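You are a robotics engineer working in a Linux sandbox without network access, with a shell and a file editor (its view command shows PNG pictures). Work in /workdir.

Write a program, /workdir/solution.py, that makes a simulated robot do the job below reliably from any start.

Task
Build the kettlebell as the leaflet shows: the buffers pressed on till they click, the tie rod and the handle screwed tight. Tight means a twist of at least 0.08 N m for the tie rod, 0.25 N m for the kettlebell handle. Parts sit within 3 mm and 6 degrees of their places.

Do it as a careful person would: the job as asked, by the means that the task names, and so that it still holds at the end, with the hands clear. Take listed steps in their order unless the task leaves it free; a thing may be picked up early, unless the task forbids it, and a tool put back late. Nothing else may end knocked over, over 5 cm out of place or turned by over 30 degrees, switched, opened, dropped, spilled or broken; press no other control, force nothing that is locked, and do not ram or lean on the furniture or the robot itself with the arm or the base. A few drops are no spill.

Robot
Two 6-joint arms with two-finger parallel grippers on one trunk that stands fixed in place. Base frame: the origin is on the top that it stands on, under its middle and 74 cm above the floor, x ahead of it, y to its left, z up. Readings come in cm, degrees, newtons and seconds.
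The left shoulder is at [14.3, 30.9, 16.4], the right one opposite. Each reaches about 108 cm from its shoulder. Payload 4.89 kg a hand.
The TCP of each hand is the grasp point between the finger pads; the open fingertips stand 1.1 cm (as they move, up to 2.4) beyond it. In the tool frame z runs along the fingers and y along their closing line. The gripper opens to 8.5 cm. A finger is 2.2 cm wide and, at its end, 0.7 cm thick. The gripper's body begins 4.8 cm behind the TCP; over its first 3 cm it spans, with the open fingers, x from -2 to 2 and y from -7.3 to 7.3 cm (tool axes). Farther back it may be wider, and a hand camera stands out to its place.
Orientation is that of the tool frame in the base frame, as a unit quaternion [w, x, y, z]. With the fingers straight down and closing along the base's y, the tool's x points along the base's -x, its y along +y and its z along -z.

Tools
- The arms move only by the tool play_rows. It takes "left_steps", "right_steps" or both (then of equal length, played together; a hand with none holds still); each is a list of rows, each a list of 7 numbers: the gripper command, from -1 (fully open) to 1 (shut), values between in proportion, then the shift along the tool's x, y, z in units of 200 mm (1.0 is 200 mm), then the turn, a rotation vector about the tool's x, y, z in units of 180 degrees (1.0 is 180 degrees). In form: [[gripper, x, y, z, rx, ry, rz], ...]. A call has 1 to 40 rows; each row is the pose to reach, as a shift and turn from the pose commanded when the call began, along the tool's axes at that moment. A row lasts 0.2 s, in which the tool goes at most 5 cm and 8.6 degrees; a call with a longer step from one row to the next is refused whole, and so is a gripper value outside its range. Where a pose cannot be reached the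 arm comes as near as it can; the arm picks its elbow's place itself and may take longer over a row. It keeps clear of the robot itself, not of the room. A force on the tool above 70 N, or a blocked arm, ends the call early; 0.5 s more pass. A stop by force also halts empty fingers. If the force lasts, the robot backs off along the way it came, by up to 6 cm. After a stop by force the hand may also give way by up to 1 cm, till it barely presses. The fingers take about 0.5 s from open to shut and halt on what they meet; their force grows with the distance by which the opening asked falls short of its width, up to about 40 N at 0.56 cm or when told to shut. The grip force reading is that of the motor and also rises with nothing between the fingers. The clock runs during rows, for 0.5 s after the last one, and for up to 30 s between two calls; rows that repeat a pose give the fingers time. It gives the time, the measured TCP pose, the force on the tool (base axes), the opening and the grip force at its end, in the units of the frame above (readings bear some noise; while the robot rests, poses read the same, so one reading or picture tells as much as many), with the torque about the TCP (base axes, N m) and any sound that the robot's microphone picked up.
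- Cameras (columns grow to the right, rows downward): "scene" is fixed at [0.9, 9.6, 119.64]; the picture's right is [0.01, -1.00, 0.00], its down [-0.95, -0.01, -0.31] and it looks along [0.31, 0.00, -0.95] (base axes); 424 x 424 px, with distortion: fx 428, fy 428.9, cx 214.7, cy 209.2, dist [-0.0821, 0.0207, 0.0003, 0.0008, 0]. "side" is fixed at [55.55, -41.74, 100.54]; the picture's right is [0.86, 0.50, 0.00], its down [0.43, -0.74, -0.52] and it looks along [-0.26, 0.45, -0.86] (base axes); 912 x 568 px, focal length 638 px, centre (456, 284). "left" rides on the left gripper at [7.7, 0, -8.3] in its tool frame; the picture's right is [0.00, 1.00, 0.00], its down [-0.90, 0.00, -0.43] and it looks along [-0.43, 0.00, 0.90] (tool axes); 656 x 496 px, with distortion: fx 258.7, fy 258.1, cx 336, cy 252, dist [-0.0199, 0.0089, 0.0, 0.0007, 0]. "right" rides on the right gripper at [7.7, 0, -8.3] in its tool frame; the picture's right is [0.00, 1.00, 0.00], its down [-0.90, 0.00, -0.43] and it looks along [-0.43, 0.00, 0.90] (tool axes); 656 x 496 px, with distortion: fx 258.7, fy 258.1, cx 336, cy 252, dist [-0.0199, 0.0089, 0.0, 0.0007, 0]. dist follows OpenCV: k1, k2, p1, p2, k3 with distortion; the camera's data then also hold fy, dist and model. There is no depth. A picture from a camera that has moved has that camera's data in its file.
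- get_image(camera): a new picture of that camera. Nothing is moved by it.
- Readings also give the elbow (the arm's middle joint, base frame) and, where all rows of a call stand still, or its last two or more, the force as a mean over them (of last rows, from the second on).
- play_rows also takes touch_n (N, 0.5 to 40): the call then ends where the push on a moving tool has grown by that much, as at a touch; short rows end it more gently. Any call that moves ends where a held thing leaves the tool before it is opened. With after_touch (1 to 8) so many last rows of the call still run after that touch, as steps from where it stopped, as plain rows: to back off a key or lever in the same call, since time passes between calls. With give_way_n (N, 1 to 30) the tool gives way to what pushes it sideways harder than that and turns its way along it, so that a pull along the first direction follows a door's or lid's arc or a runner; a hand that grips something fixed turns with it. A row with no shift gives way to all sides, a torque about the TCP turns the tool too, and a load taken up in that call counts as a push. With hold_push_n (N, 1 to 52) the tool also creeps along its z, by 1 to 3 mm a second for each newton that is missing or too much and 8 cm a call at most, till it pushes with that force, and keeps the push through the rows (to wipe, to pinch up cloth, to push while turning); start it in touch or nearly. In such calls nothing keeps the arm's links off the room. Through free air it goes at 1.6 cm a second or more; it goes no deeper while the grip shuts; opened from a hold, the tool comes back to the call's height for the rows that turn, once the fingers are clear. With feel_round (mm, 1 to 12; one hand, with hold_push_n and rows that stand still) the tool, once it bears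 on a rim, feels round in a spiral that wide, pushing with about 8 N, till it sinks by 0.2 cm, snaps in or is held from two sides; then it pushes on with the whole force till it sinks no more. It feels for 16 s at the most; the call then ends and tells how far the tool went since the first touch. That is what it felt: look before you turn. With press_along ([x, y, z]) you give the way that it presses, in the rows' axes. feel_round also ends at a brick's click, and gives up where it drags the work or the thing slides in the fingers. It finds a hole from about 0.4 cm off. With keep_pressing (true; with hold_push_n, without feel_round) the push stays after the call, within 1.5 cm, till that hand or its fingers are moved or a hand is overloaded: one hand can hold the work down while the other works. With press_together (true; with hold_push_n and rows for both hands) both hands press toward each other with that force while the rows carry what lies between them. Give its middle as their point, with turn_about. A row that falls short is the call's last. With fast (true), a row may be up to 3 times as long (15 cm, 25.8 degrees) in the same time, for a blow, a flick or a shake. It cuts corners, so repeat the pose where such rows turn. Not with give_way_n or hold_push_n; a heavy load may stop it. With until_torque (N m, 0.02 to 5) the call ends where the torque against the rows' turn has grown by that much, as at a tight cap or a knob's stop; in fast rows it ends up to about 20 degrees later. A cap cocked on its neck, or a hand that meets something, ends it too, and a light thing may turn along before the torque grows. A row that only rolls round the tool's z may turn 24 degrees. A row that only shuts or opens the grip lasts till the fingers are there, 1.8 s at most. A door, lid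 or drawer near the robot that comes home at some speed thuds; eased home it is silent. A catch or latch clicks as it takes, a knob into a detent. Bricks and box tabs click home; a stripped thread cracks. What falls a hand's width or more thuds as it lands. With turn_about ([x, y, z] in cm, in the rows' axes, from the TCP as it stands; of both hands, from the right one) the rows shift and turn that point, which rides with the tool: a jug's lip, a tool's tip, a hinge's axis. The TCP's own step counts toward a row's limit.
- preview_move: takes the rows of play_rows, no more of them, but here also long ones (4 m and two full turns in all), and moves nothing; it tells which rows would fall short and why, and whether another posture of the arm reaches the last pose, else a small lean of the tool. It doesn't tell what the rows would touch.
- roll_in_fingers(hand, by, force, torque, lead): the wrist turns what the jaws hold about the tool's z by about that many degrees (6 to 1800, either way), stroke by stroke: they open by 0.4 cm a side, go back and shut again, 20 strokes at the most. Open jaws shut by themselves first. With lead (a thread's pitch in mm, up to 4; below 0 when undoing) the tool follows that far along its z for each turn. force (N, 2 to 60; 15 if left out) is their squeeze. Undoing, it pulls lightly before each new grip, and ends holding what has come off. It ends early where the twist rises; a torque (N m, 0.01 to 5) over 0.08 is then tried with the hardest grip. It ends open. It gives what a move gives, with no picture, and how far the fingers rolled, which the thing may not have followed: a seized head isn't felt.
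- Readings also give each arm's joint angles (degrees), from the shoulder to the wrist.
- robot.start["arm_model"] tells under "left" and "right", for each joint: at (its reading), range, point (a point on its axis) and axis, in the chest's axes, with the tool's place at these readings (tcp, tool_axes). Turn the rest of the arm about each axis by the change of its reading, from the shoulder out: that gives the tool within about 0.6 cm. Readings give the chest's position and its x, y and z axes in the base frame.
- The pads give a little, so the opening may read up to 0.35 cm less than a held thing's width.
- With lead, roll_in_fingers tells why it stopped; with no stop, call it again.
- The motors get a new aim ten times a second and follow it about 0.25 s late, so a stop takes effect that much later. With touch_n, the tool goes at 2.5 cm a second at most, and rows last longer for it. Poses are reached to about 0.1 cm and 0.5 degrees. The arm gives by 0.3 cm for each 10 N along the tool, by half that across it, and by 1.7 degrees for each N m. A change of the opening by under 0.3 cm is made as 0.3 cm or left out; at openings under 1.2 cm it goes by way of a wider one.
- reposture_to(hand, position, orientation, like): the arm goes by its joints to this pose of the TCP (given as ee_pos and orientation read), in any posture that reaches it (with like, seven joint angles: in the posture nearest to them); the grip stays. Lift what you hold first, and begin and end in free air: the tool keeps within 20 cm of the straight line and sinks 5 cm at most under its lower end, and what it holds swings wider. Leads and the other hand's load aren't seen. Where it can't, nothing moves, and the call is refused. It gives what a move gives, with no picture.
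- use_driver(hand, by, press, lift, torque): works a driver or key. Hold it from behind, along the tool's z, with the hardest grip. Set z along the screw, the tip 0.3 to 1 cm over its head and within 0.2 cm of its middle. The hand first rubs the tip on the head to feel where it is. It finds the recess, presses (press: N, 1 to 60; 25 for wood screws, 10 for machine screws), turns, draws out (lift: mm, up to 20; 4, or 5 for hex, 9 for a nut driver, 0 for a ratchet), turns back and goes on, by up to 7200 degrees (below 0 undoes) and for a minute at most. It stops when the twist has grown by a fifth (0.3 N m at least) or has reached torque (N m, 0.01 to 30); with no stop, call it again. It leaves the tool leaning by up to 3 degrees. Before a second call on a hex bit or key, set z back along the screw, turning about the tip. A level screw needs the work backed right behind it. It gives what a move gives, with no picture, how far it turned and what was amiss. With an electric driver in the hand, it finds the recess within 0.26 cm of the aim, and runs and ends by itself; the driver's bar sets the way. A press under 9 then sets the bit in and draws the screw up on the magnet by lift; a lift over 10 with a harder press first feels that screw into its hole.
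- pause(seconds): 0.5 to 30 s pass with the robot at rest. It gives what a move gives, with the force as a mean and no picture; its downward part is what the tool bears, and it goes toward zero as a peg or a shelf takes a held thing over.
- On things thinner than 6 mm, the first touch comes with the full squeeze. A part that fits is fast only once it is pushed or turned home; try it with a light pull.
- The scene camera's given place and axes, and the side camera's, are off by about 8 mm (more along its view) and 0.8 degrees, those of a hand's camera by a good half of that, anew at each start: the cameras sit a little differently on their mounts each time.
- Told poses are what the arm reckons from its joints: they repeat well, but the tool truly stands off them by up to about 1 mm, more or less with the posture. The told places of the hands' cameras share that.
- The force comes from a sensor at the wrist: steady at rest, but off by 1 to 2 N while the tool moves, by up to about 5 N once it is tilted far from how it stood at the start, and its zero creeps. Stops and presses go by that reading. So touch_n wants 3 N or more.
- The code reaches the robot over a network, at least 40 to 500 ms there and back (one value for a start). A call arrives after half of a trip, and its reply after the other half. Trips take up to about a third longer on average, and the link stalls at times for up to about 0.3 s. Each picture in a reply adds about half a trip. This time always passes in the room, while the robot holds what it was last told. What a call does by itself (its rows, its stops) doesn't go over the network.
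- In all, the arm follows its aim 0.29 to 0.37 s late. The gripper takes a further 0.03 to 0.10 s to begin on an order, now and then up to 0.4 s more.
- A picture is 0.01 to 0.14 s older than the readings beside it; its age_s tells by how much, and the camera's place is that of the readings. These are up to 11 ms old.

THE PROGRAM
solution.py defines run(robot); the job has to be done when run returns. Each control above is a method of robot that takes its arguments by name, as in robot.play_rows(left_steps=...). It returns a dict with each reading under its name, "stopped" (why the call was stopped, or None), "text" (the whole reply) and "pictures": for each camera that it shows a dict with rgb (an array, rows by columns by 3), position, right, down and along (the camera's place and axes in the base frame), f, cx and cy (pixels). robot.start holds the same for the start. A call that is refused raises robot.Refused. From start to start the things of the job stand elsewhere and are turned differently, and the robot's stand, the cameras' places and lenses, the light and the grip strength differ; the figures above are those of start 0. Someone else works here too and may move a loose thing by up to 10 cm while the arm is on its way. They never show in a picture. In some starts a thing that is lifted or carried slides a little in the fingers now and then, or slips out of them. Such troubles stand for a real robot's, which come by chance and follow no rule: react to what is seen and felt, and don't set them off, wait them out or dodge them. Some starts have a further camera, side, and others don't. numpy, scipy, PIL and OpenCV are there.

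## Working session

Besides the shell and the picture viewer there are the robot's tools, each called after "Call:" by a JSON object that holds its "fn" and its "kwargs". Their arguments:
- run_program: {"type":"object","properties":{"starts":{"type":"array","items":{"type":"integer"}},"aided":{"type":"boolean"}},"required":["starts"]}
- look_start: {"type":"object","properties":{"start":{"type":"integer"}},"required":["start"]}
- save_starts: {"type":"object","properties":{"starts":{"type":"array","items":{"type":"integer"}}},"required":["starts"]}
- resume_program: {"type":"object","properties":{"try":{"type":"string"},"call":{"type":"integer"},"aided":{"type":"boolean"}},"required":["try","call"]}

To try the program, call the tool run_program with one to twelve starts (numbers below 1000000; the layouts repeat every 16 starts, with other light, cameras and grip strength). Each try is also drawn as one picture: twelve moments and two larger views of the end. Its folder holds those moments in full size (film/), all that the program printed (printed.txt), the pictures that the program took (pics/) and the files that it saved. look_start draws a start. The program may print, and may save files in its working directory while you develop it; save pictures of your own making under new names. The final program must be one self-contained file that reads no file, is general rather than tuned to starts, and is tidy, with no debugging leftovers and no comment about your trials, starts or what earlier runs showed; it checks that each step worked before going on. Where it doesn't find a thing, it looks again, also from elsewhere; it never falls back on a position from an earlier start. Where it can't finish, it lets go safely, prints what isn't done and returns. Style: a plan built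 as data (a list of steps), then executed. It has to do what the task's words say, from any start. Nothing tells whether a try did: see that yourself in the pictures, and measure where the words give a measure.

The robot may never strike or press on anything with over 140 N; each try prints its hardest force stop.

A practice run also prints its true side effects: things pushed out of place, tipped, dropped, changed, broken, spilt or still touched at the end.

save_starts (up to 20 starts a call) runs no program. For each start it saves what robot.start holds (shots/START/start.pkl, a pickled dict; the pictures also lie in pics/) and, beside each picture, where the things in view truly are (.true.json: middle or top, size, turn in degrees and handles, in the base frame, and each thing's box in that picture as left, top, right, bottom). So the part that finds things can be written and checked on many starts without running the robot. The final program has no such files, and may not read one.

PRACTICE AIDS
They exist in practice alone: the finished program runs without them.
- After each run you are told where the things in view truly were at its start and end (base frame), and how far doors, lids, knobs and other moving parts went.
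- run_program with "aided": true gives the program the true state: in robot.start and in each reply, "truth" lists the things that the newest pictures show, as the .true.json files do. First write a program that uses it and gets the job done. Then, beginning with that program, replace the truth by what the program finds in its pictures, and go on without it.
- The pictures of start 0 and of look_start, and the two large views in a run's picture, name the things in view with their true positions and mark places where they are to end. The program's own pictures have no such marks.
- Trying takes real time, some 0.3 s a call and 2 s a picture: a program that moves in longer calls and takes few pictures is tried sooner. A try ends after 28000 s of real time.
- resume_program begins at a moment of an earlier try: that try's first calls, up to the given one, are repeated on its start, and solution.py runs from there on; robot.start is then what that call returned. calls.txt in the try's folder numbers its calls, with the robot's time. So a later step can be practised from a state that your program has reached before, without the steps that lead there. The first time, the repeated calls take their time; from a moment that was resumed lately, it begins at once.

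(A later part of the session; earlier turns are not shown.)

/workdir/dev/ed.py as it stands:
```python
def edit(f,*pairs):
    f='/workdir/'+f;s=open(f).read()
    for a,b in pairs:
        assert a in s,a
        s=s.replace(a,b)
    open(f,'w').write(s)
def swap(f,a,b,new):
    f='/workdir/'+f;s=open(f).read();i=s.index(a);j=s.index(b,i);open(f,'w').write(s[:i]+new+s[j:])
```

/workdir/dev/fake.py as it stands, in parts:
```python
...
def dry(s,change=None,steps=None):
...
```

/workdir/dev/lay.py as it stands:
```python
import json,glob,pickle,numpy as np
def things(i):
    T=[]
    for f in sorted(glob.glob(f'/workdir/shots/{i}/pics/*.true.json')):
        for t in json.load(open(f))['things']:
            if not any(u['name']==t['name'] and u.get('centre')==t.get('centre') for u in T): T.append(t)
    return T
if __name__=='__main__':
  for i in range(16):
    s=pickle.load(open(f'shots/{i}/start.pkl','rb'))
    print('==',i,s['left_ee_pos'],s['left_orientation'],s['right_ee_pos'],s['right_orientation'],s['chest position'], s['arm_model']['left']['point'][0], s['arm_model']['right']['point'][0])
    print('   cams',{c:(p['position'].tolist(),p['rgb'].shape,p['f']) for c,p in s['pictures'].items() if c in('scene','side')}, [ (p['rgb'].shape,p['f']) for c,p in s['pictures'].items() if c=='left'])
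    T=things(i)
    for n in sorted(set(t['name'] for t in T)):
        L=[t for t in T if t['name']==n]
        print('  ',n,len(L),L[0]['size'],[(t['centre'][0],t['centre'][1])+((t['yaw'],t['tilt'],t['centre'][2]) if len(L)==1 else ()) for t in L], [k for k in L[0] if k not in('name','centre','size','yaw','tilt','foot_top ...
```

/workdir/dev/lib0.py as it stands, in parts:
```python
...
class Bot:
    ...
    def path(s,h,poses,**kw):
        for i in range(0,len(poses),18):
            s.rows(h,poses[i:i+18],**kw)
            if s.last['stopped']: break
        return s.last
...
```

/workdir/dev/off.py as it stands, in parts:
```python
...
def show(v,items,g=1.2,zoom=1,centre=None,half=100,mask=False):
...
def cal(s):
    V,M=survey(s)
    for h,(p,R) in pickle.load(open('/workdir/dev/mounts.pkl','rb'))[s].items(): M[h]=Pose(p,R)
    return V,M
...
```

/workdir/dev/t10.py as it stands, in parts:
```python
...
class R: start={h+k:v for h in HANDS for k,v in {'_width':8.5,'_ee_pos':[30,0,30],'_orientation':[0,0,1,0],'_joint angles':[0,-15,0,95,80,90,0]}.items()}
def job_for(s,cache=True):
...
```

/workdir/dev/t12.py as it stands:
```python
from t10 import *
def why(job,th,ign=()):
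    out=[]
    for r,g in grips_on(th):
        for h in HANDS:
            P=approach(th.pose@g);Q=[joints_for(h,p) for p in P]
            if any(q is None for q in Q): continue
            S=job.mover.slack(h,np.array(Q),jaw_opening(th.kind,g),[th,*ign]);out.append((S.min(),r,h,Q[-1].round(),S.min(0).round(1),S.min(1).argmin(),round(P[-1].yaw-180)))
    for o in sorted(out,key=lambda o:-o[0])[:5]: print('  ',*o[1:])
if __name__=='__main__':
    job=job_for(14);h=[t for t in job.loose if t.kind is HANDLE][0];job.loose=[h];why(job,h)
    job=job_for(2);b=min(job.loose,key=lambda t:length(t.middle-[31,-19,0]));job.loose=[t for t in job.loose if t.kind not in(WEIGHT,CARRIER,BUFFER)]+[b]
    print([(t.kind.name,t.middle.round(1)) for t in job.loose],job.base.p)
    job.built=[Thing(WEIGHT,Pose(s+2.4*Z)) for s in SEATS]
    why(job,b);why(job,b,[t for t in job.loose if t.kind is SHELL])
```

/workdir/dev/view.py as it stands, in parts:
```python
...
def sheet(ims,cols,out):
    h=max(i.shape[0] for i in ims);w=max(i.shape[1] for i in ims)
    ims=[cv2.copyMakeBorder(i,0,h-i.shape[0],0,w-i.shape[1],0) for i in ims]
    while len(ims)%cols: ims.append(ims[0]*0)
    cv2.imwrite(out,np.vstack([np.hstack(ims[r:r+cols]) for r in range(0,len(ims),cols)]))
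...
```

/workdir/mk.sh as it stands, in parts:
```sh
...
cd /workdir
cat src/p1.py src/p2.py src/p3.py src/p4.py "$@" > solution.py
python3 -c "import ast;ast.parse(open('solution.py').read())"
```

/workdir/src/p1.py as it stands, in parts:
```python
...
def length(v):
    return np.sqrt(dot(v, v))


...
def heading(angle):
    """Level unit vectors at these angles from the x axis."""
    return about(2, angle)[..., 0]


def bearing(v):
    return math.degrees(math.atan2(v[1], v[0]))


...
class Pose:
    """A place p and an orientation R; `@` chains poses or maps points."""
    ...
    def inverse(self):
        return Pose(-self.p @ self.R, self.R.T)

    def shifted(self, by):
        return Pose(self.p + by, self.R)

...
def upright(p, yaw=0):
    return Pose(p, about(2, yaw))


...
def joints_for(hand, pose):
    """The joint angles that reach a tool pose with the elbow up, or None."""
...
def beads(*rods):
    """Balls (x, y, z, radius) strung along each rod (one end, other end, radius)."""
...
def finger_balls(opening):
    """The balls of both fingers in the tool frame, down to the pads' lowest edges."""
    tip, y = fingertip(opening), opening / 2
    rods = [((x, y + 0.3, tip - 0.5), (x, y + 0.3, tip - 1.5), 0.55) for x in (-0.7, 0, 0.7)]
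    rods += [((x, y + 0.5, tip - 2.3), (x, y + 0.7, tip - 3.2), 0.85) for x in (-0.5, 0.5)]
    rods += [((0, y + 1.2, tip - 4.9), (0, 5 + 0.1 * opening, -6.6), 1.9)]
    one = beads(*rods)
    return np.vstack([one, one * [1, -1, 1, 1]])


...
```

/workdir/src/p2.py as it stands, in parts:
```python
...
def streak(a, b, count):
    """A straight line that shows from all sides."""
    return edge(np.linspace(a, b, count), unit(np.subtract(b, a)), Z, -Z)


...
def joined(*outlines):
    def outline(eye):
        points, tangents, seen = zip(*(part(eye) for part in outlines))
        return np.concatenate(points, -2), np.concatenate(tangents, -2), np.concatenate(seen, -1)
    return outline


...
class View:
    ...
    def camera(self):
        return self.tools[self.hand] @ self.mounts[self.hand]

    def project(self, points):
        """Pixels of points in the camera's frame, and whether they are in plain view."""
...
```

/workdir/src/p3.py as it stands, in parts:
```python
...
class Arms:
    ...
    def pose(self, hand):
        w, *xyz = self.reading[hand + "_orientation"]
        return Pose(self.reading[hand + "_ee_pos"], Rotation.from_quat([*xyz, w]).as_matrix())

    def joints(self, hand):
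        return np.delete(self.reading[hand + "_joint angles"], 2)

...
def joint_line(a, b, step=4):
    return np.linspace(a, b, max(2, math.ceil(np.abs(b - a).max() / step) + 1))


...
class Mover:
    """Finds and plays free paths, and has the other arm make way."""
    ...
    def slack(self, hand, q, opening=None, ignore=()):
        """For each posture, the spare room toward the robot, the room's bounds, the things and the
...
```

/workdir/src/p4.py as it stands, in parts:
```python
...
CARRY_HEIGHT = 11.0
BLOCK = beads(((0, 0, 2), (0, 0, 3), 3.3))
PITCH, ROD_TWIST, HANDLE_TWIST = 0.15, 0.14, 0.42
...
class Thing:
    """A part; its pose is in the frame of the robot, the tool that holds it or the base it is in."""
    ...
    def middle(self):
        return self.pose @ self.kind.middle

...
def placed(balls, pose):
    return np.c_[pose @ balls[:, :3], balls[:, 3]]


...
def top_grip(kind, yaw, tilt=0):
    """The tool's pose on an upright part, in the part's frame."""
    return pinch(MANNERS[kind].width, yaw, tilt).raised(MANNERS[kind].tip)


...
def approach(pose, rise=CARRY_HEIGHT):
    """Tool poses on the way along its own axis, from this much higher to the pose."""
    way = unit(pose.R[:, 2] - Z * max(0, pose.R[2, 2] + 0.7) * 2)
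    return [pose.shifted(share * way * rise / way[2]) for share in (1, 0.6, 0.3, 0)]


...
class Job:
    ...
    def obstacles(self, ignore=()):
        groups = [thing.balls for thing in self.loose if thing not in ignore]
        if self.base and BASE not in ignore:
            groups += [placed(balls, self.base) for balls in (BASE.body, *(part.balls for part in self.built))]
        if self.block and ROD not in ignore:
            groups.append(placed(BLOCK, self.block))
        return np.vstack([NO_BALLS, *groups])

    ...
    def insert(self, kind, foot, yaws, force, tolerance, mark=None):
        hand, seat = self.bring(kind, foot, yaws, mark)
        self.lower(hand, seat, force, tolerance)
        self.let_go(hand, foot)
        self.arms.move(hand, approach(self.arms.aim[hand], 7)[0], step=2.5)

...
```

View /workdir/start0/pics/000_side.png

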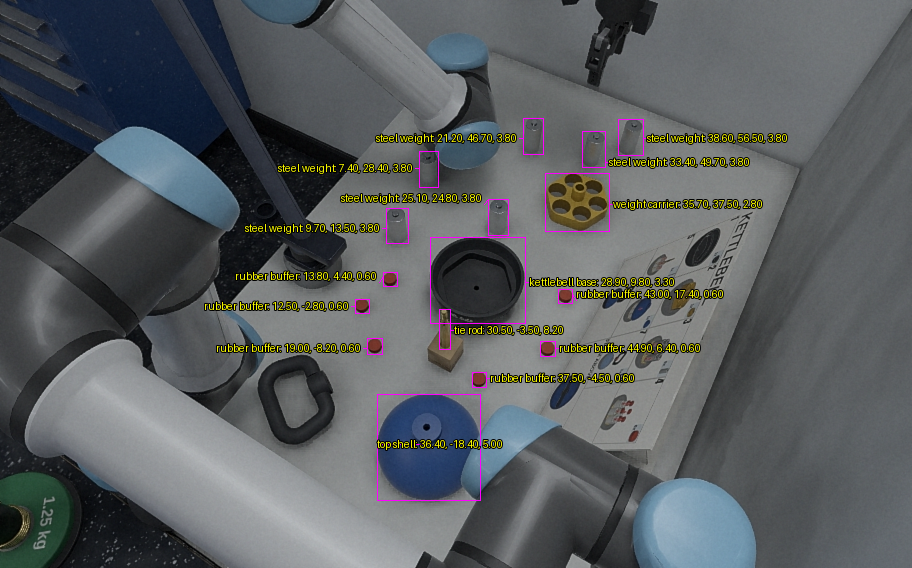

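```bash
cd /workdir && ls runs/019_start0 | head -30; ls runs/019_start0/film; cat runs/019_start0/printed.txt; python3 dev/dig.py 019; cat dev/view.py; ls runs/*.png pics | head -20
```

```text
calls.txt
film
film.png
log.txt
pics
printed.txt
solution.py
state0.pkl
state107.pkl
state125.pkl
state143.pkl
state175.pkl
state224.pkl
state244.pkl
state264.pkl
state286.pkl
state306.pkl
state339.pkl
state386.pkl
state403.pkl
state412.pkl
state442.pkl
state477.pkl
state54.pkl
state71.pkl
state89.pkl
v1.pkl
v10.pkl
v100.pkl
v101.pkl
00_0s.png
01_40s.png
02_79s.png
03_127s.png
04_181s.png
05_261s.png
06_369s.png
07_521s.png
08_722s.png
09_905s.png
10_1058s.png
11_1212s.png
Trying again: stopped in row 4 (right hand): the held thing left the tool; the commanded pose is now the measured one
Trying again: the shell is not where it was
The kettlebell is built.
calls 524 cpu 33
## 019_start0
   insert_weight (5) #184 t340 R 4r  [32.06 39.87 18.97] y-60.0 l14.8 w0.0 row 4 (right hand): the held thing left the tool; the comma ['heard: thud']
      > look_round [32.06 39.87 18.97]
   press_buffer (0) #240 t468 L 2r {'hold_push_n': 8, 'feel_round': 4, 'press_along': [-0.007541528053549368, 0.0013985479531018396, 0.9999705842764776]} [32.98 10.52 12.
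       left joints allow a turn about the tool's z of: [120.0, -220.0] | the left tool went since the first touch: [-0.02, 0.03, -0.38]
   press_buffer (2) #282 t552 R 2r {'hold_push_n': 8, 'feel_round': 4, 'press_along': [-0.0013353392222294278, -0.0009923549695957476, 0.9999986160494297]} [26.23 12.97 1
       right joints allow a turn about the tool's z of: [160.0, -190.0] | the right tool went since the first touch: [0.03, 0.05, -0.39]
   press_buffer (3) #302 t599 R 2r {'hold_push_n': 8, 'feel_round': 4, 'press_along': [0.0020870915156283127, 0.0015923413478211462, 0.9999965542430818]} [24.79  9.08 12.
       right joints allow a turn about the tool's z of: [220.0, -130.0] | the right tool went since the first touch: [0.0, 0.05, -0.36]
   close_shell ! Setback the shell is not where it was | after #418
      > look_round [ 36.26 -18.32   5.  ]
   heights 0.00 0.02 0.03 0.11 0.08 0.06 0.03 0.14 0.14 0.12 0.12 -0.04 0.12 -0.07 0.06 | before click ? 19.2 ? ? 0.8 25.1 | noway 12 | survey calls 54
## 019_start1
   insert_weight (4) #153 t277 L 11r  [41.43 32.25 22.57] y-73.7 l0.2 w0.0 row 10 (left hand): the held thing left the tool; the comma ['heard: thud']
      > look_round [41.43 32.25 22.57]
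   insert_weight (5) ! Setback the weight lies the other way round | after #196
   press_buffer (0) #245 t467 L 2r {'hold_push_n': 8, 'feel_round': 4, 'press_along': [-0.008858390559216757, -0.0004927455937845159, 0.9999606422847257]} [41.01  6.94 12
       left joints allow a turn about the tool's z of: [340.0, -10.0] | the left tool went since the first touch: [0.1, 0.0, 0.01]
   press_buffer (1) #266 t516 L 2r {'hold_push_n': 8, 'feel_round': 4, 'press_along': [-0.003936751557023768, -0.005982422893661291, 0.9999743559729418]} [37.05  7.93 12.
       left joints allow a turn about the tool's z of: [220.0, -120.0] | the left tool went since the first touch: [0.09, 0.01, 0.01]
   press_buffer (2) ! Setback the fingers met something at the buffer | after #276
      > look_round [  5.42 -17.81   0.59]
   press_buffer (2) #300 t594 L 2r {'hold_push_n': 8, 'feel_round': 4, 'press_along': [-0.0052153006497342655, 0.0023626277876335113, 0.9999836091802058]} [34.09  4.99 12
       left joints allow a turn about the tool's z of: [280.0, -60.0] | the left tool went since the first touch: [0.04, -0.03, -0.03]
   press_buffer (3) ! Setback the fingers met something at the buffer | after #310
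      > look_round [28.23 34.71  0.59]
   press_buffer (3) ! Setback the fingers met something at the buffer | after #323
      > look_round [28.24 34.71  0.59]
   press_buffer (3) ! Setback the fingers met something at the buffer | after #336
      > look_round [28.24 34.73  0.59]
   press_buffer (3) ! Setback the fingers met something at the buffer | after #349
      > look_round [28.21 34.73  0.59]
   press_buffer (3) ! Setback the fingers met something at the buffer | after #362
      > look_round [28.22 34.73  0.59]
   press_buffer (3) ! Setback the fingers met something at the buffer | after #375
   heights -0.03 0.02 0.06 0.13 0.01 0.06 0.07 0.17 0.17 0.16 | before click 23.8 ? ? | noway 21 | survey calls 55
## 019_start3
   insert_weight (2) #117 t228 R 6r  [25.57 31.2  16.43] y-0.1 l0.3 w0.0 row 5 (right hand): the held thing left the tool; the comma
      > look_round [25.57 31.2  16.43]
   insert_weight (5) #206 t407 R 18r  [42.56  2.23 23.72] y-91.1 l0.4 w0.0 row 13 (right hand): the held thing left the tool; the comm ['heard: thud']
      > look_round [42.56  2.23 23.72]
   insert_weight (5) #240 t479 L 17r  [46.91 18.94 20.93] y-156.3 l16.0 w0.0 row 5 (left hand): LEFT ['heard: thud']
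      > look_round [46.91 18.94 20.93]
      > survey
   insert_weight (5) ! Setback the weight lies the other way round | after #280
   insert_weight (5) ! Setback the weight is not where it was | after #299
      > look_round [41.03 12.89  1.69]
      > survey
   press_buffer (2) ! Setback the buffer is not where it was | after #433
      > look_round [ 17.72 -27.81   0.59]
   press_buffer (2) #459 t1031 L 2r {'hold_push_n': 8, 'feel_round': 4, 'press_along': [-0.005789703875292331, -0.001247773392311661, 0.9999824610414912]} [33.41 -4.36 12
       left joints allow a turn about the tool's z of: [270.0, -70.0] | the left tool went since the first touch: [-0.02, -0.04, -0.37]
   press_buffer (5) #522 t1159 R 2r {'hold_push_n': 8, 'feel_round': 4, 'press_along': [-0.0030811781678912473, -0.00272253344494561, 0.9999915470406431]} [40.3  -8.84 12
       right joints allow a turn about the tool's z of: [200.0, -140.0] | the right tool went since the first touch: [-0.03, 0.0, -0.36]
   heights -0.03 0.02 -0.05 0.03 0.02 0.04 -0.04 0.15 0.14 0.16 0.15 0.34 0.14 -0.18 0.05 | before click 22.5 ? ? 16. 7.5 ? | noway 24 | survey calls 54
## 019_start4
   press_buffer (0) #201 t453 L 2r {'hold_push_n': 8, 'feel_round': 4, 'press_along': [-0.0030513727957628186, -0.005555513285159205, 0.9999799124963462]} [43.85  9.6  12
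       left joints allow a turn about the tool's z of: [130.0, -210.0] | the left tool went since the first touch: [0.11, -0.09, -0.39]
   press_buffer (3) #262 t589 R 2r {'hold_push_n': 8, 'feel_round': 4, 'press_along': [-0.004650582670812233, 0.0005404901239312432, 0.9999890399155619]} [36.13  6.6  12.
       right joints allow a turn about the tool's z of: [240.0, -100.0] | the right tool went since the first touch: [0.03, -0.07, 0.02]
   press_buffer (4) #282 t642 R 2r {'hold_push_n': 8, 'feel_round': 4, 'press_along': [-0.005558450582684848, 0.00314827087740982, 0.9999795958006354]} [39.4   4.14 12.04
       right joints allow a turn about the tool's z of: [300.0, -40.0] | the right tool went since the first touch: [0.06, -0.02, 0.0]
   press_buffer (5) #298 t677 R 5r  [20.3  13.18  4.86] y-149.6 l30.6 w0.0 row 5 (right hand): the held thing left the tool; the comma
      > look_round [20.3  13.18  4.86]
   press_buffer (5) #327 t750 R 2r {'hold_push_n': 8, 'feel_round': 4, 'press_along': [-0.0015391861447904007, -0.0028200466674742127, 0.999994839108085]} [43.48  5.69 12
       right joints allow a turn about the tool's z of: [180.0, -160.0] | the right tool went since the first touch: [0.27, -0.09, -0.45]
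   close_shell #372 t985 R 2r {'hold_push_n': 14, 'feel_round': 4, 'press_along': [-0.006106346417042134, 0.0027151041470173296, 0.9999776701221418]} [39.94  8.3  16
       right joints allow a turn about the tool's z of: [90.0, -250.0] | the right tool went since the first touch: [0.0, -0.08, -2.56] | stopped in row 2 (right hand): it sank and bears again, or is held from two sides; the commanded pose is now the measured on
   heights 0.00 -0.00 0.07 0.06 0.08 -0.03 -0.00 0.16 0.39 0.14 0.14 0.17 0.22 -0.17 0.02 | before click ? 8. ? ? 23. ? | noway 11 | survey calls 56
import pickle,sys,cv2,numpy as np
def load(run,n): return pickle.load(open(f'/workdir/runs/{run}/{n}.pkl','rb'))
def bgr(p,g=1.0):
    return (255*np.clip(p['rgb'][:,:,::-1]/255.*g,0,1)**0.75).astype(np.uint8)
def sheet(ims,cols,out):
    h=max(i.shape[0] for i in ims);w=max(i.shape[1] for i in ims)
    ims=[cv2.copyMakeBorder(i,0,h-i.shape[0],0,w-i.shape[1],0) for i in ims]
    while len(ims)%cols: ims.append(ims[0]*0)
    cv2.imwrite(out,np.vstack([np.hstack(ims[r:r+cols]) for r in range(0,len(ims),cols)]))
if __name__=='__main__':
    run,cols,out=sys.argv[1:4]
    ims=[]
    for n in sys.argv[4:]:
        im=bgr(load(run,n)['pic']).copy();cv2.putText(im,n,(5,im.shape[0]-8),0,0.6,(0,255,255),1);ims.append(im)
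    sheet(ims,int(cols),'/workdir/dev/'+out)
pics:ls: cannot access 'runs/*.png': No such file or directory
```

```bash
cd /workdir/dev && (python3 fake.py 0 1 2 3 4 5 6 7 > f1.txt 2>&1 &) ; python3 fake.py 8 9 10 11 12 13 14 15 > f2.txt 2>&1; sleep 20; cat f1.txt f2.txt; python3 t12.py
```

```text
0 ok calls 257 rows 1358 noway 0 ['relay weight 15->lean0', 'relay weight 15->lean0', 'relay buffer 15->lean0', 'relay buffer 15->lean0'] 6s
1 ok calls 223 rows 1228 noway 3 ['relay buffer 15->lean0'] 5s
2 FAIL press buffer 6 on its weight: Setback('the buffer is out of reach') [ 30.814 -18.645   0.59 ] calls 196 rows 988 noway 0 ['relay weight 15->lean0', 'relay weight 15->lean0', 'relay weight 15->lean0', 'relay weight 15->lean0', 'relay buffer 30->lean0'] 6s
3 ok calls 223 rows 1178 noway 1 ['relay weight 15->lean0'] 4s
4 ok calls 230 rows 1285 noway 6 ['relay buffer 30->lean0'] 8s
8 ok calls 227 rows 1199 noway 0 ['relay buffer 45->lean0'] 5s
9 ok calls 230 rows 1243 noway 10 ['relay buffer 15->lean0'] 7s
10 ok calls 229 rows 1179 noway 3 ['relay buffer 15->lean0', 'relay buffer 15->lean0'] 5s
11 FAIL start the handle on the thread: NoWay('there is no free way') None calls 193 rows 932 noway 6 ['relay weight 30->lean0'] 7s
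12 ok calls 237 rows 1201 noway 2 ['relay weight 15->lean0', 'relay weight 15->lean0'] 5s
13 ok calls 235 rows 1232 noway 1 ['relay weight 15->lean0', 'relay buffer 15->lean0', 'one watch'] 5s
14 FAIL start the handle on the thread: Setback('the handle is out of reach') [ 22.46  -51.461   1.726] calls 201 rows 968 noway 0 ['relay weight 15->lean0', 'relay buffer 15->lean0'] 4s
15 ok calls 249 rows 1350 noway 24 ['relay weight 30->lean0', 'relay buffer 15->lean0', 'relay buffer 30->lean0'] 26s
   180 left [ 70.  61.  56. 143.  74. 164.] [-1.4 20.9 33.2  7.9 13.6  9.9 17.4] 2 -268
   180 left [ 70.  61.  56. 143.  74. -16.] [-1.4 20.9 33.2  7.9 15.2  9.9 17.4] 2 -88
   195 left [ 69.  60.  67. 169.  69. 167.] [-2.  17.8 33.6  8.  16.3  2.7 16.5] 2 -266
   195 left [ 69.  60.  67. 169.  69. -13.] [-2.  17.8 33.6  8.  16.3  2.7 16.5] 2 -86
   180 right [-89. -21. 154. 103.  94.   6.] [-2.4 24.7 42.  72.7 -1.7 17.4 17.4] 3 -96
[('shell', array([ 32.2, -32.1,   5. ])), ('handle', array([ 25.7, -51.5,   1.7])), ('tie rod', array([ 25.5, -18.6,   7. ])), ('buffer', array([ 30.8, -18.6,   0.6]))] [34.623 -6.923  0.   ]
   30 left [  52.   46.   70.   88.   79. -161.] [10.9  3.3  7.5 10.3 35.3 -1.1 11.2] 3 -210
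   30 right [   6.    5.  136.  116.   73. -148.] [13.8  3.3 12.4 68.4 21.  -1.1 11.2] 3 -210
   30 left [52. 46. 70. 88. 79. 19.] [10.9  4.8  7.5 10.3 35.3 -1.1 11.2] 3 -30
   30 right [  6.   5. 136. 116.  73.  32.] [13.8  4.8 12.4 68.4 21.  -1.1 11.2] 3 -30
   15 left [ 55.  40.  82. 107.  87.  10.] [ 9.4  8.4 16.4 10.  38.  -1.1 10.8] 3 -45
   45 right [  1.  13. 130. 103.  68.  23.] [13.4 -0.5  3.2 69.3 20.3 -0.6 10.5] 3 -30
   45 right [   1.   13.  130.  103.   68. -157.] [13.4 -0.9  3.2 69.3 20.3 -0.6 10.5] 1 -210
   45 right [  -4.    9.  137.  109.   62. -149.] [13.8  2.   8.1 70.2 17.  -1.1 10.5] 3 -225
   45 right [ -4.   9. 137. 109.  62.  31.] [13.8  2.8  8.1 70.2 17.  -1.1 10.5] 3 -45
   30 left [  52.   46.   70.   88.   79. -161.] [10.9  3.3  7.5 10.3 35.3 -1.1 11.2] 3 -210
```

```bash
cd /workdir/dev && cat f1.txt | tail -4; cat > u1.py <<'E'
from t10 import *
def box(h,z):
    c=[np.array([a*h,b*h,0]) for a,b in((1,1),(-1,1),(-1,-1),(1,-1))]
    return joined(*[streak(c[i]+z*Z,c[i-1]+z*Z,8) for i in range(4)],*[streak(c[i],c[i]+z*Z,6) for i in range(4)])
ims=[]
for s in (2,14,5):
    V,M=cal(s);job=job_for(s)
    L=sorted(V.values(),key=lambda v:np.abs(v.project(v.camera.inverse()@job.block.p)[0]-[330,200]).max())[:3]
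    for v in L: ims.append(show(v,[(box(2.2,5),Pose(job.block.p))],centre=job.block.p+2*Z,half=50,zoom=3.5))
sheet(ims,3,'a.png')
E
python3 u1.py; python3 - <<'E'
import sys;sys.path.insert(0,'/workdir/dev')
from lay import *
print(set(t['name'] for t in things(2)))
print([t for t in things(2) if 'rod' in t['name'] or 'block' in t['name']])
E
```

```text
1 ok calls 223 rows 1228 noway 3 ['relay buffer 15->lean0'] 5s
2 FAIL press buffer 6 on its weight: Setback('the buffer is out of reach') [ 30.814 -18.645   0.59 ] calls 196 rows 988 noway 0 ['relay weight 15->lean0', 'relay weight 15->lean0', 'relay weight 15->lean0', 'relay weight 15->lean0', 'relay buffer 30->lean0'] 6s
3 ok calls 223 rows 1178 noway 1 ['relay weight 15->lean0'] 4s
4 ok calls 230 rows 1285 noway 6 ['relay buffer 30->lean0'] 8s
{'top shell', 'steel weight', 'weight carrier', 'kettlebell base', 'tie rod', 'rubber buffer'}
[{'name': 'tie rod', 'centre': [25.5, -18.5, 8.2], 'size': [1.5, 1.5, 15.9], 'yaw': -90.0, 'tilt': 0, 'foot_top_z': [0.2, 16.1]}]
```

View /workdir/dev/a.png

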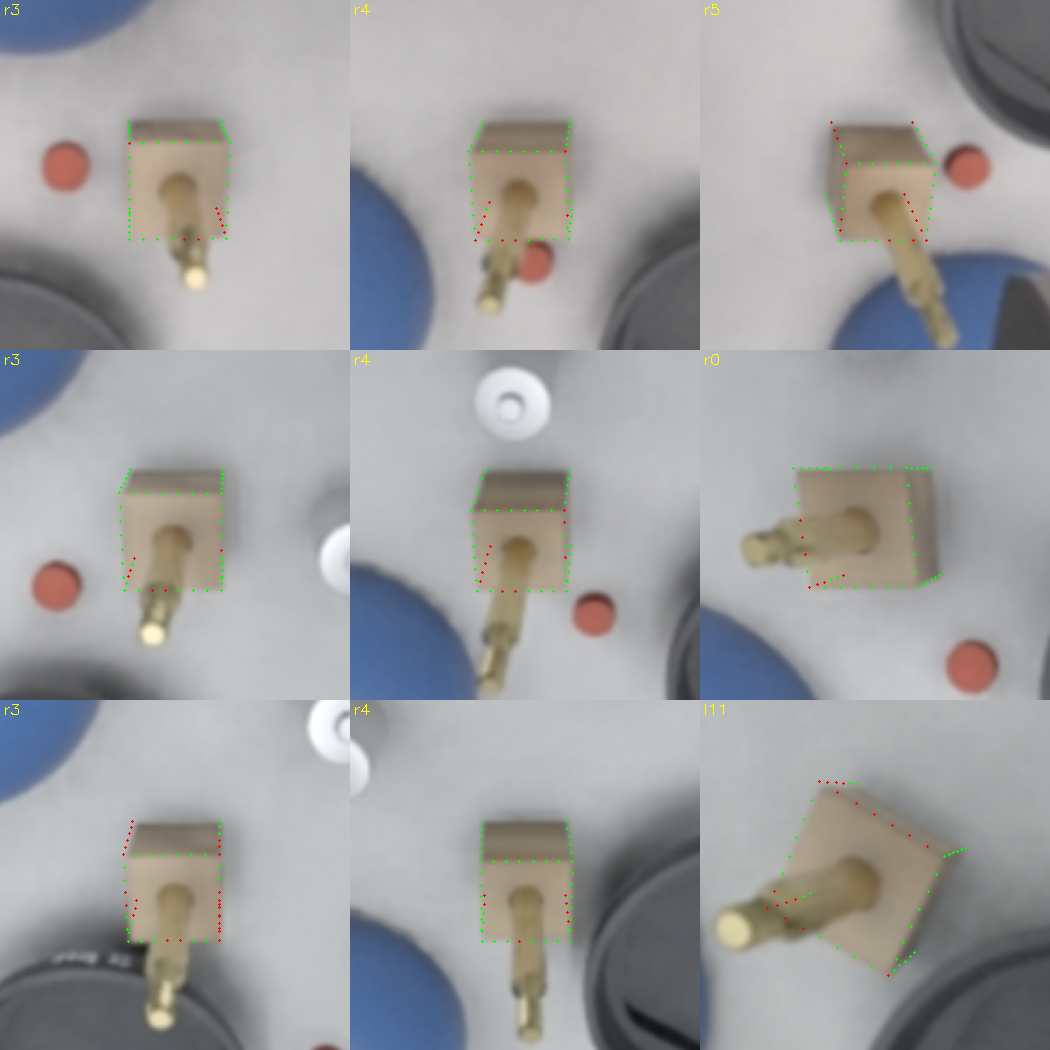

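```bash
cd /workdir/dev && pkill -f fake.py; python3 - <<'E'
from ed import *
edit('src/p4.py',("BLOCK = beads(((0, 0, 2), (0, 0, 3), 3.3))","BLOCK = beads(*(((x, y, 1), (x, y, 4.2), 1.1) for x in (-1.3, 0, 1.3) for y in (-1.3, 0, 1.3)))"))
edit('src/p1.py',("(0, 5 + 0.1 * opening, -6.6)","(0, 4.5 + 0.125 * opening, -6.6)"))
E
cat > u2.py <<'E'
from t12 import *
job=job_for(2);b=min(job.loose,key=lambda t:length(t.middle-[31,-19,0]));job.loose=[t for t in job.loose if t.kind not in(WEIGHT,CARRIER,BUFFER)]+[b]
print('empty base');why(job,b);print('no shell');why(job,b,[t for t in job.loose if t.kind is SHELL])
job.built=[Thing(WEIGHT,Pose(s+2.4*Z)) for s in SEATS]
print('full');why(job,b);print('no shell');why(job,b,[t for t in job.loose if t.kind is SHELL])
print('no rod');why(job,b,[t for t in job.loose if t.kind is ROD])
E
python3 u2.py
cat > u3.py <<'E'
from t10 import *
ims=[]
for s in (14,):
    V,M=cal(s);job=job_for(s);h=[t for t in job.loose if t.kind is HANDLE][0];print(h.pose.p,h.pose.R[:,2],h.middle,[(t.kind.name,t.middle.round(1)) for t in job.loose],job.base.p)
    L=sorted(V.values(),key=lambda v:np.abs(v.project(v.camera.inverse()@h.middle)[0]-[330,200]).max())[:2]
    for v in L: ims.append(show(v,[(HANDLE.outline,h.pose)]))
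sheet(ims,2,'a.png')
for s in range(16):
    job=job_for(s);h=[t for t in job.loose if t.kind is HANDLE][0];print(s,h.middle.round(1),round(bearing(h.pose.R[:,2])),job.base.p.round(1),job.block.p.round(1))
E
python3 u3.py
```

```text
empty base
   15 left [ 50.  32. 100. 133.  75.  95.] [12.   8.4 18.7 10.5 43.1 -0.8 10.8] 3 -315
   15 right [ 24.   5. 136. 126.  95. -20.] [12.8  8.4 22.3 61.3 19.8 -0.8 10.8] 3 -315
   15 left [ 55.  40.  82. 107.  87.  10.] [ 9.4  8.4 16.4 10.  38.  -0.9 10.8] 3 -45
   15 right [ 10.  -2. 145. 134.  78.  54.] [14.   8.4 22.3 66.4 19.8 -0.9 10.8] 3 -45
   30 left [54. 48. 66. 84. 85.  8.] [ 9.5  5.9  9.4 10.1 31.2 -1.  11.2] 3 -45
no shell
   45 right [  -4.    9.  137.  109.   62. -149.] [13.8  2.   8.1 70.2 17.  -0.4 10.5] 3 -225
   45 right [ -4.   9. 137. 109.  62.  31.] [13.8  2.8  8.1 70.2 17.  -0.4 10.5] 3 -45
   45 right [ -10.    4.  144.  116.   57. -140.] [11.9  4.5 14.4 70.6 14.4 -0.5 10.5] 3 -240
   45 right [-10.   4. 144. 116.  57.  40.] [11.9  5.4 14.4 70.6 14.4 -0.5 10.5] 3 -60
   30 right [   2.    2.  141.  122.   69. -137.] [14.1  4.7 15.5 69.5 18.1 -0.6 11.2] 3 -225
full
   15 left [ 55.  40.  82. 107.  87.  10.] [ 9.4  8.4 16.4 10.  38.  -0.9 10.8] 3 -45
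   15 right [ 10.  -2. 145. 134.  78.  54.] [14.   8.4 22.3 66.4 19.8 -0.9 10.8] 3 -45
   30 left [54. 48. 66. 84. 85.  8.] [ 9.5  5.9  9.4 10.1 31.2 -1.  11.2] 3 -45
   30 right [  2.   2. 141. 122.  69.  43.] [14.1  5.9 15.5 68.8 18.1 -1.  11.2] 3 -45
   15 left [ 56.  40.  81. 106.  91.  -4.] [ 8.7  9.5 17.8  9.9 36.5 -1.1 10.8] 3 -60
no shell
   45 right [  -4.    9.  137.  109.   62. -149.] [13.8  2.   8.1 70.2 17.  -0.4 10.5] 3 -225
   45 right [ -4.   9. 137. 109.  62.  31.] [13.8  2.8  8.1 70.2 17.  -0.4 10.5] 3 -45
   45 right [ -10.    4.  144.  116.   57. -140.] [11.9  4.5 14.4 70.6 14.4 -0.5 10.5] 3 -240
   45 right [-10.   4. 144. 116.  57.  40.] [11.9  5.4 14.4 70.6 14.4 -0.5 10.5] 3 -60
   30 right [   2.    2.  141.  122.   69. -137.] [14.1  4.7 15.5 69.5 18.1 -0.6 11.2] 3 -225
no rod
   15 left [ 62.  35.  97. 135. 105.  76.] [ 7.6 10.4 27.5  9.1 41.8 -0.3 10.8] 3 -345
   15 right [ 21.  -2. 156. 169.  92.   6.] [ 8.6 10.4 28.4 66.8 13.3 -0.3 10.8] 3 -345
   15 left [  62.   35.   97.  135.  105. -104.] [ 7.6 10.4 26.6  9.1 41.8 -0.3 10.8] 3 -165
   0 left [ 56.  34.  95. 129.  90.  86.] [ 9.6  9.9 22.8  9.9 42.4 -0.4  9.2] 3 -330
   0 right [ 20.  -2. 146. 145.  90. -10.] [12.9  9.9 25.7 66.1 17.4 -0.4  9.2] 3 -330
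[ 16.454 -51.235   2.4  ] [ 0.993 -0.037 -0.111] [ 22.46  -51.461   1.726] [('shell', array([ 41.5, -30. ,   5. ])), ('carrier', array([34. , 16.7,  2.5])), ('handle', array([ 22.5, -51.5,   1.7])), ('tie rod', array([ 30.5, -18.5,   7. ])), ('buffer', array([17.7,  8.8,  0.6])), ('buffer', array([15.2,  2.8,  0.6])), ('buffer', array([ 27.9, -38.6,   0.6])), ('buffer', array([ 13.3, -11.1,   0.6])), ('buffer', array([ 34.6, -42.2,   0.6])), ('buffer', array([ 36.6, -15. ,   0.6])), ('weight', array([26.6, 31.5,  3.4])), ('weight', array([48.1, 22.5,  3.4])), ('weight', array([34.9, 33.4,  3.4])), ('weight', array([9.1, 9.8, 3.4])), ('weight', array([36.6, 42.9,  3.4])), ('weight', array([ 22.5, -18.3,   3.4]))] [37.257 -3.193  0.   ]
0 [ 13.3 -23.2   1.7] -123 [28.9  9.8  0. ] [30.5 -3.5  0. ]
1 [ 30.5 -42.4   1.7] -95 [38.  4.  0.] [30.6 -8.5  0. ]
2 [ 25.7 -51.5   1.7] 135 [34.6 -6.9  0. ] [ 25.5 -18.6   0. ]
3 [ 33.3 -48.9   1.7] -109 [36.8 -6.7  0. ] [ 30.5 -18.6   0. ]
4 [ 35.  -36.2   1.7] -2 [40.   8.2  0. ] [30.5 -3.5  0. ]
5 [ 38.2 -44.3   1.7] -122 [34.8 -2.5  0. ] [ 30.5 -13.5   0. ]
6 [ 23.7 -49.    1.7] -65 [29.4 -7.2  0. ] [ 25.5 -18.5   0. ]
7 [ 35.1 -48.    1.7] 97 [27.6 -5.6  0. ] [ 25.5 -18.5   0. ]
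8 [ 38.4 -44.5   1.7] -29 [33.8  0.7  0. ] [ 30.6 -13.5   0. ]
9 [ 44.2 -40.8   1.7] 100 [34.1 -0.6  0. ] [ 30.5 -13.6   0. ]
10 [ 39.3 -49.6   1.7] 146 [28.6 -3.3  0. ] [ 25.5 -18.5   0. ]
11 [ 12.  -20.2   1.7] 125 [34.4 11.2  0. ] [30.5 -3.5  0. ]
12 [ 23.7 -47.6   1.7] -83 [41.  -5.6  0. ] [ 30.5 -18.5   0. ]
13 [ 22.9 -36.4   1.7] 55 [31.1  3.6  0. ] [ 30.5 -13.5   0. ]
14 [ 22.5 -51.5   1.7] -2 [37.3 -3.2  0. ] [ 30.5 -18.5   0. ]
15 [ 20.7 -19.    1.7] 49 [35.4 10.8  0. ] [30.6 -3.5  0. ]
```

View /workdir/dev/a.png

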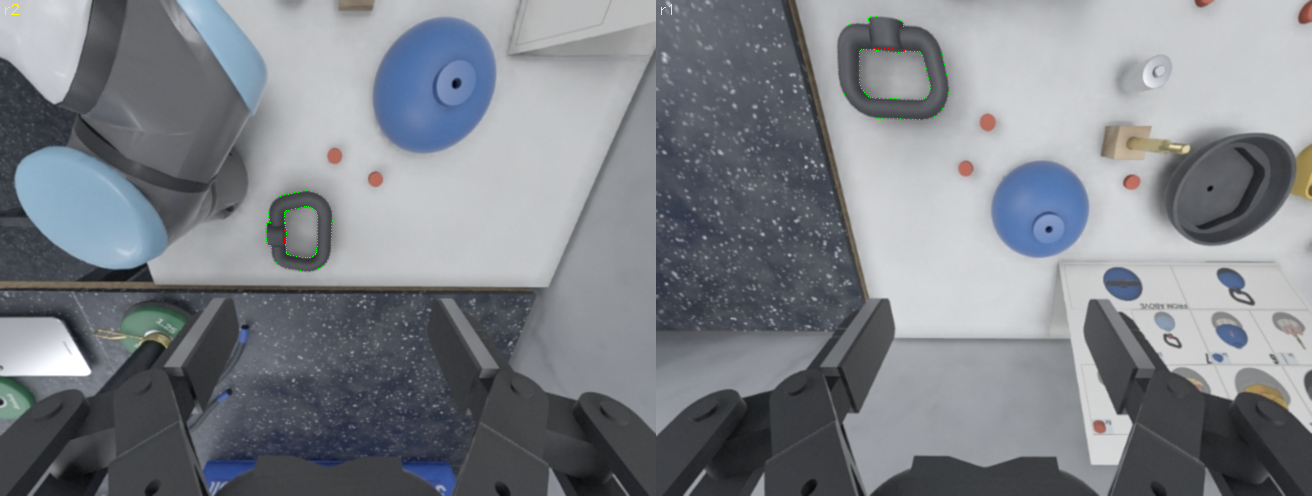

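```bash
cd /workdir/dev && cat > u2.py <<'E'
from t12 import *
job=job_for(2);b=min(job.loose,key=lambda t:length(t.middle-[31,-19,0]));job.loose=[t for t in job.loose if t.kind not in(WEIGHT,CARRIER,BUFFER)]+[b]
job.built=[Thing(WEIGHT,Pose(s+2.4*Z)) for s in SEATS]
def best(ign,op,dx):
    out=[]
    for yaw in np.arange(0,360,7.5):
      for tilt in np.arange(-45,46,7.5):
        g=top_grip(BUFFER,yaw,tilt);g=g.shifted(dx*heading(yaw));P=approach(upright(b.pose.p)@g)
        tool=np.vstack([PALM,finger_balls(op)]);B=np.array([placed(tool,p) for p in P]);O=job.obstacles([b,*ign])
        G=cdist(B.reshape(-1,4)[:,:3],O[:,:3])-O[:,3]-B.reshape(-1,4)[:,3:]
        i,j=np.unravel_index(G.argmin(),G.shape)
        if any(job.mover.way(h,P,op,job.loose+[BASE,ROD]) for h in HANDS): out.append((round(G.min(),2),yaw,tilt,tool[i%len(tool)].round(1),O[j].round(1)))
    for o in sorted(out,key=lambda o:-o[0])[:3]: print('  ',*o)
for name,ign in (('all',[]),('no shell',[t for t in job.loose if t.kind is SHELL])):
  for op,dx in((4.5,0),(3.4,0),(3.4,.5)): print(name,op,dx);best(ign,op,dx)
E
python3 u2.py
```

```text
all 4.5 0
   -0.26 135.0 -22.5 [ -5.5   1.5 -10.    3. ] [ 25.5 -18.6  14.4   0.8]
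   -0.26 142.5 -30.0 [ 0.  -3.4 -2.8  1.9] [ 34.3 -13.2   4.6   2.2]
   -0.26 322.5 30.0 [ 0.   3.4 -2.8  1.9] [ 34.3 -13.2   4.6   2.2]
all 3.4 0
   0.12 142.5 -30.0 [ 0.  -2.9 -2.6  1.9] [ 34.3 -13.2   4.6   2.2]
   0.03 322.5 30.0 [ 8.  -1.2 -9.8  2.4] [ 25.5 -18.6  15.2   0.8]
   -0.17 142.5 -22.5 [ -5.5   1.5 -10.    3. ] [ 25.5 -18.6  14.4   0.8]
all 3.4 0.5
   0.08 315.0 7.5 [ 0.   2.9 -2.6  1.9] [ 34.3 -13.2   4.6   2.2]
   -0.03 322.5 30.0 [ 0.  -3.6 -3.9  1.9] [ 32.2 -27.8   3.2   3.8]
   -0.04 307.5 15.0 [ 8.  -1.2 -9.8  2.4] [ 25.5 -18.6  14.4   0.8]
no shell 4.5 0
   0.16 142.5 -45.0 [-0.7  2.6  1.6  0.6] [ 26.8 -19.9   2.1   1.1]
   0.16 322.5 45.0 [ 0.7 -2.6  1.6  0.6] [ 26.8 -19.9   2.1   1.1]
   0.04 142.5 -37.5 [ 0.  -3.4 -2.8  1.9] [ 34.3 -13.2   4.6   2.2]
no shell 3.4 0
   0.41 142.5 -45.0 [-0.7  2.   1.8  0.6] [ 26.8 -19.9   2.1   1.1]
   0.41 322.5 45.0 [ 0.7 -2.   1.8  0.6] [ 26.8 -19.9   2.1   1.1]
   0.35 142.5 -37.5 [-0.7  2.   1.8  0.6] [ 26.8 -19.9   2.1   1.1]
no shell 3.4 0.5
   0.79 322.5 45.0 [ 0.7 -2.   1.8  0.6] [ 26.8 -19.9   2.1   1.1]
   0.71 322.5 37.5 [ 0.   2.9 -2.6  1.9] [ 34.3 -13.2   4.6   2.2]
   0.63 315.0 45.0 [ 0.7 -2.   1.8  0.6] [ 26.8 -19.9   2.1   1.1]
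```

```bash
cd /workdir/dev && cat > u4.py <<'E'
from fake import *
import off
job=None
cnt={}
tr=Mover.travel
def travel(self,hand,target,then=(),past=False):
    t=time.time()
    try: tr(self,hand,target,then,past)
    except NoWay as e:
        print('NoWay',hand,target.p.round(1),round(target.yaw-180),round(180-target.lean),e,'from',self.arms.joints(hand).round(),'to',joints_for(hand,target).round(),self.slack(hand,np.array([self.arms.joints(hand),joints_for(hand,target)])).round(1).tolist(),'%.1fs'%(time.time()-t),flush=True)
        cnt['n']=cnt.get('n',0)+1
        if cnt['n']>10: sys.exit()
        raise
Mover.travel=travel
j=job_for(5);print([(t.kind.name,t.middle.round(1)) for t in j.loose],j.base.p)
print(dry(int(sys.argv[1]))[1])
E
timeout 200 python3 u4.py 5
```

```text
[('shell', array([ 41.4, -25. ,   5. ])), ('carrier', array([38.2, 18. ,  2.5])), ('handle', array([ 38.2, -44.3,   1.7])), ('tie rod', array([ 30.5, -13.5,   7. ])), ('buffer', array([22.4, -1.2,  0.6])), ('buffer', array([ 23.3, -34.7,   0.6])), ('buffer', array([19.2, -9.2,  0.6])), ('buffer', array([ 15.6, -25. ,   0.6])), ('buffer', array([15.6, 26.3,  0.6])), ('buffer', array([5.4, 8.2, 0.6])), ('weight', array([52.4, 32.8,  3.4])), ('weight', array([46.2, 49.1,  3.4])), ('weight', array([ 23. , -22. ,   3.4])), ('weight', array([34.2, 35.2,  3.4])), ('weight', array([17.4,  6.4,  3.4])), ('weight', array([38.9, 43.7,  3.4]))] [34.768 -2.498  0.   ]
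NoWay right [15.6 26.3 13.7] 0 0 there is no free way from [120.   0.  50.  50.  90.  11.] to [ 71.  30.  82. 113.  90.  71.] [[1.3, 45.1, 59.4, 64.8, 7.0, 20.5, 48.8], [4.1, 34.1, 40.0, 25.8, 17.3, 9.8, 2.6]] 0.5s
NoWay right [15.6 26.3 13.7] -345 0 there is no free way from [120.   0.  50.  50.  90.  11.] to [ 71.  30.  82. 113.  90.  56.] [[1.3, 45.1, 59.4, 64.8, 7.0, 20.5, 48.8], [3.3, 33.9, 40.0, 26.0, 17.3, 9.8, 2.6]] 0.5s
NoWay right [15.6 26.3 13.7] -330 0 there is no free way from [120.   0.  50.  50.  90.  11.] to [ 71.  30.  82. 113.  90.  41.] [[1.3, 45.1, 59.4, 64.8, 7.0, 20.5, 48.8], [3.0, 33.4, 40.0, 26.2, 17.3, 9.8, 2.6]] 0.5s
NoWay right [15.6 26.3 13.7] -315 0 there is no free way from [120.   0.  50.  50.  90.  11.] to [ 71.  30.  82. 113.  90.  26.] [[1.3, 45.1, 59.4, 64.8, 7.0, 20.5, 48.8], [3.2, 32.7, 40.0, 25.3, 17.3, 9.8, 2.6]] 0.5s
NoWay right [15.6 26.3 13.7] -300 0 there is no free way from [120.   0.  50.  50.  90.  11.] to [ 71.  30.  82. 113.  90.  11.] [[1.3, 45.1, 59.4, 64.8, 7.0, 20.5, 48.8], [4.0, 32.2, 40.0, 24.7, 17.3, 9.8, 2.6]] 0.4s
NoWay right [15.6 26.3 13.7] -285 0 there is no free way from [120.   0.  50.  50.  90.  11.] to [ 71.  30.  82. 113.  90.  -4.] [[1.3, 45.1, 59.4, 64.8, 7.0, 20.5, 48.8], [3.7, 32.0, 40.0, 24.5, 17.3, 9.8, 2.6]] 0.4s
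NoWay right [15.6 26.3 13.7] -195 0 there is no free way from [120.   0.  50.  50.  90.  11.] to [ 71.  30.  82. 113.  90. -94.] [[1.3, 45.1, 59.4, 64.8, 7.0, 20.5, 48.8], [3.5, 32.4, 40.0, 26.0, 17.3, 9.8, 2.6]] 0.5s
NoWay right [15.6 26.3 13.7] -15 0 there is no free way from [120.   0.  50.  50.  90.  11.] to [ 71.  30.  82. 113.  90.  86.] [[1.3, 45.1, 59.4, 64.8, 7.0, 20.5, 48.8], [3.1, 33.9, 40.0, 26.0, 17.3, 9.8, 2.6]] 0.5s
NoWay right [15.6 26.3 13.7] -180 0 there is no free way from [120.   0.  50.  50.  90.  11.] to [  71.   30.   82.  113.   90. -109.] [[1.3, 45.1, 59.4, 64.8, 7.0, 20.5, 48.8], [4.1, 32.5, 40.0, 25.8, 17.3, 9.8, 2.6]] 0.5s
NoWay right [15.6 26.3 13.7] -270 0 there is no free way from [120.   0.  50.  50.  90.  11.] to [ 71.  30.  82. 113.  90. -19.] [[1.3, 45.1, 59.4, 64.8, 7.0, 20.5, 48.8], [2.9, 32.0, 40.0, 24.7, 17.3, 9.8, 2.6]] 0.5s
NoWay right [15.6 26.3 13.7] -165 0 there is no free way from [120.   0.  50.  50.  90.  11.] to [  71.   30.   82.  113.   90. -124.] [[1.3, 45.1, 59.4, 64.8, 7.0, 20.5, 48.8], [3.3, 32.4, 40.0, 26.0, 17.3, 9.8, 2.6]] 0.5s
```

```bash
cd /workdir/dev && cat > u5.py <<'E'
from fake import *
for s in (5,9):
  job=job_for(s);m=job.mover
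  for h in HANDS:
    R=m.refuges;ok=m.slack(h,R).min(axis=1)>1
    home=np.array([15,-15,95,80,90,0.])
    print(s,h)
    for k in range(6): print('  ',R[k,1:4],' '.join(('%4d'%q[0]+('*' if m.slack(h,joint_line(q,home)).min()>-.3 else ' ')) if o else '   . ' for q,o in zip(R[k::6],ok[k::6])))
E
python3 u5.py
```

```text
5 left
   [-35. 115.  80.]    .     .   -45*  -30*  -15*    0*   15*    .     .     .     .     .     .     . 
   [-15.  95.  80.]    .     .     .     .   -15*    0*   15*   30*   45*   60*    .     .     .     . 
   [ 5. 75. 80.]    .     .     .     .     .     0*   15*   30*   45*   60*   75*    .     .     . 
   [25. 55. 80.]    .     .     .     .     .     .     .    30*   45*   60*   75*   90*    .     . 
   [ 0. 50. 50.]    .     .     .     .   -15*    0*   15*   30*   45*    .     .     .     .   120 
   [ 10.  25. 125.]    .     .     .     .   -15*    0*   15*   30*    .     .     .     .     .     . 
5 right
   [-35. 115.  80.]  -75*  -60*  -45*  -30*  -15*    0*   15*   30*   45*   60*   75*   90*    .     . 
   [-15.  95.  80.]  -75*  -60*  -45*  -30*  -15*    0*   15*   30*   45*   60*    .     .     .   120 
   [ 5. 75. 80.]  -75*  -60*  -45*  -30*  -15*    0*   15*   30*   45*   60*   75*    .     .     . 
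   [25. 55. 80.]  -75*  -60*    .     .     .     .     .    30*   45*   60*   75*   90*    .     . 
   [ 0. 50. 50.]  -75*  -60*  -45*  -30*  -15*    0*   15*   30*   45*    .     .     .     .   120 
   [ 10.  25. 125.]  -75*  -60*  -45*  -30*  -15*    0*   15*   30*    .     .     .     .     .     . 
9 left
   [-35. 115.  80.]    .     .   -45*  -30*  -15*    0*   15*    .     .     .     .     .     .     . 
   [-15.  95.  80.]    .     .     .     .   -15*    0*   15*   30*   45*   60*    .     .     .     . 
   [ 5. 75. 80.]    .     .     .     .     .     0*   15*   30*   45*   60*   75*    .     .     . 
   [25. 55. 80.]    .     .     .     .     .     .     .    30*   45*   60*   75*   90*    .     . 
   [ 0. 50. 50.]    .     .     .     .   -15*    0*   15*   30*   45*    .     .     .     .   120 
   [ 10.  25. 125.]    .     .     .     .   -15*    0*   15*   30*    .     .     .     .     .     . 
9 right
   [-35. 115.  80.]  -75*  -60*  -45*  -30*  -15*    0*   15*   30*   45*   60*   75*   90*    .     . 
   [-15.  95.  80.]  -75*  -60*  -45*  -30*  -15*    0*   15*   30*   45*   60*    .     .     .   120 
   [ 5. 75. 80.]  -75*  -60*  -45*  -30*  -15*    0*   15*   30*   45*   60*   75*    .     .     . 
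   [25. 55. 80.]  -75*  -60*    .     .     .     .     .    30*   45*   60*   75*   90*    .     . 
   [ 0. 50. 50.]  -75*  -60*  -45*  -30*  -15*    0*   15*   30*   45*    .     .     .     .   120 
   [ 10.  25. 125.]  -75*  -60*  -45*  -30*  -15*    0*   15*   30*    .     .     .     .     .     . 
```

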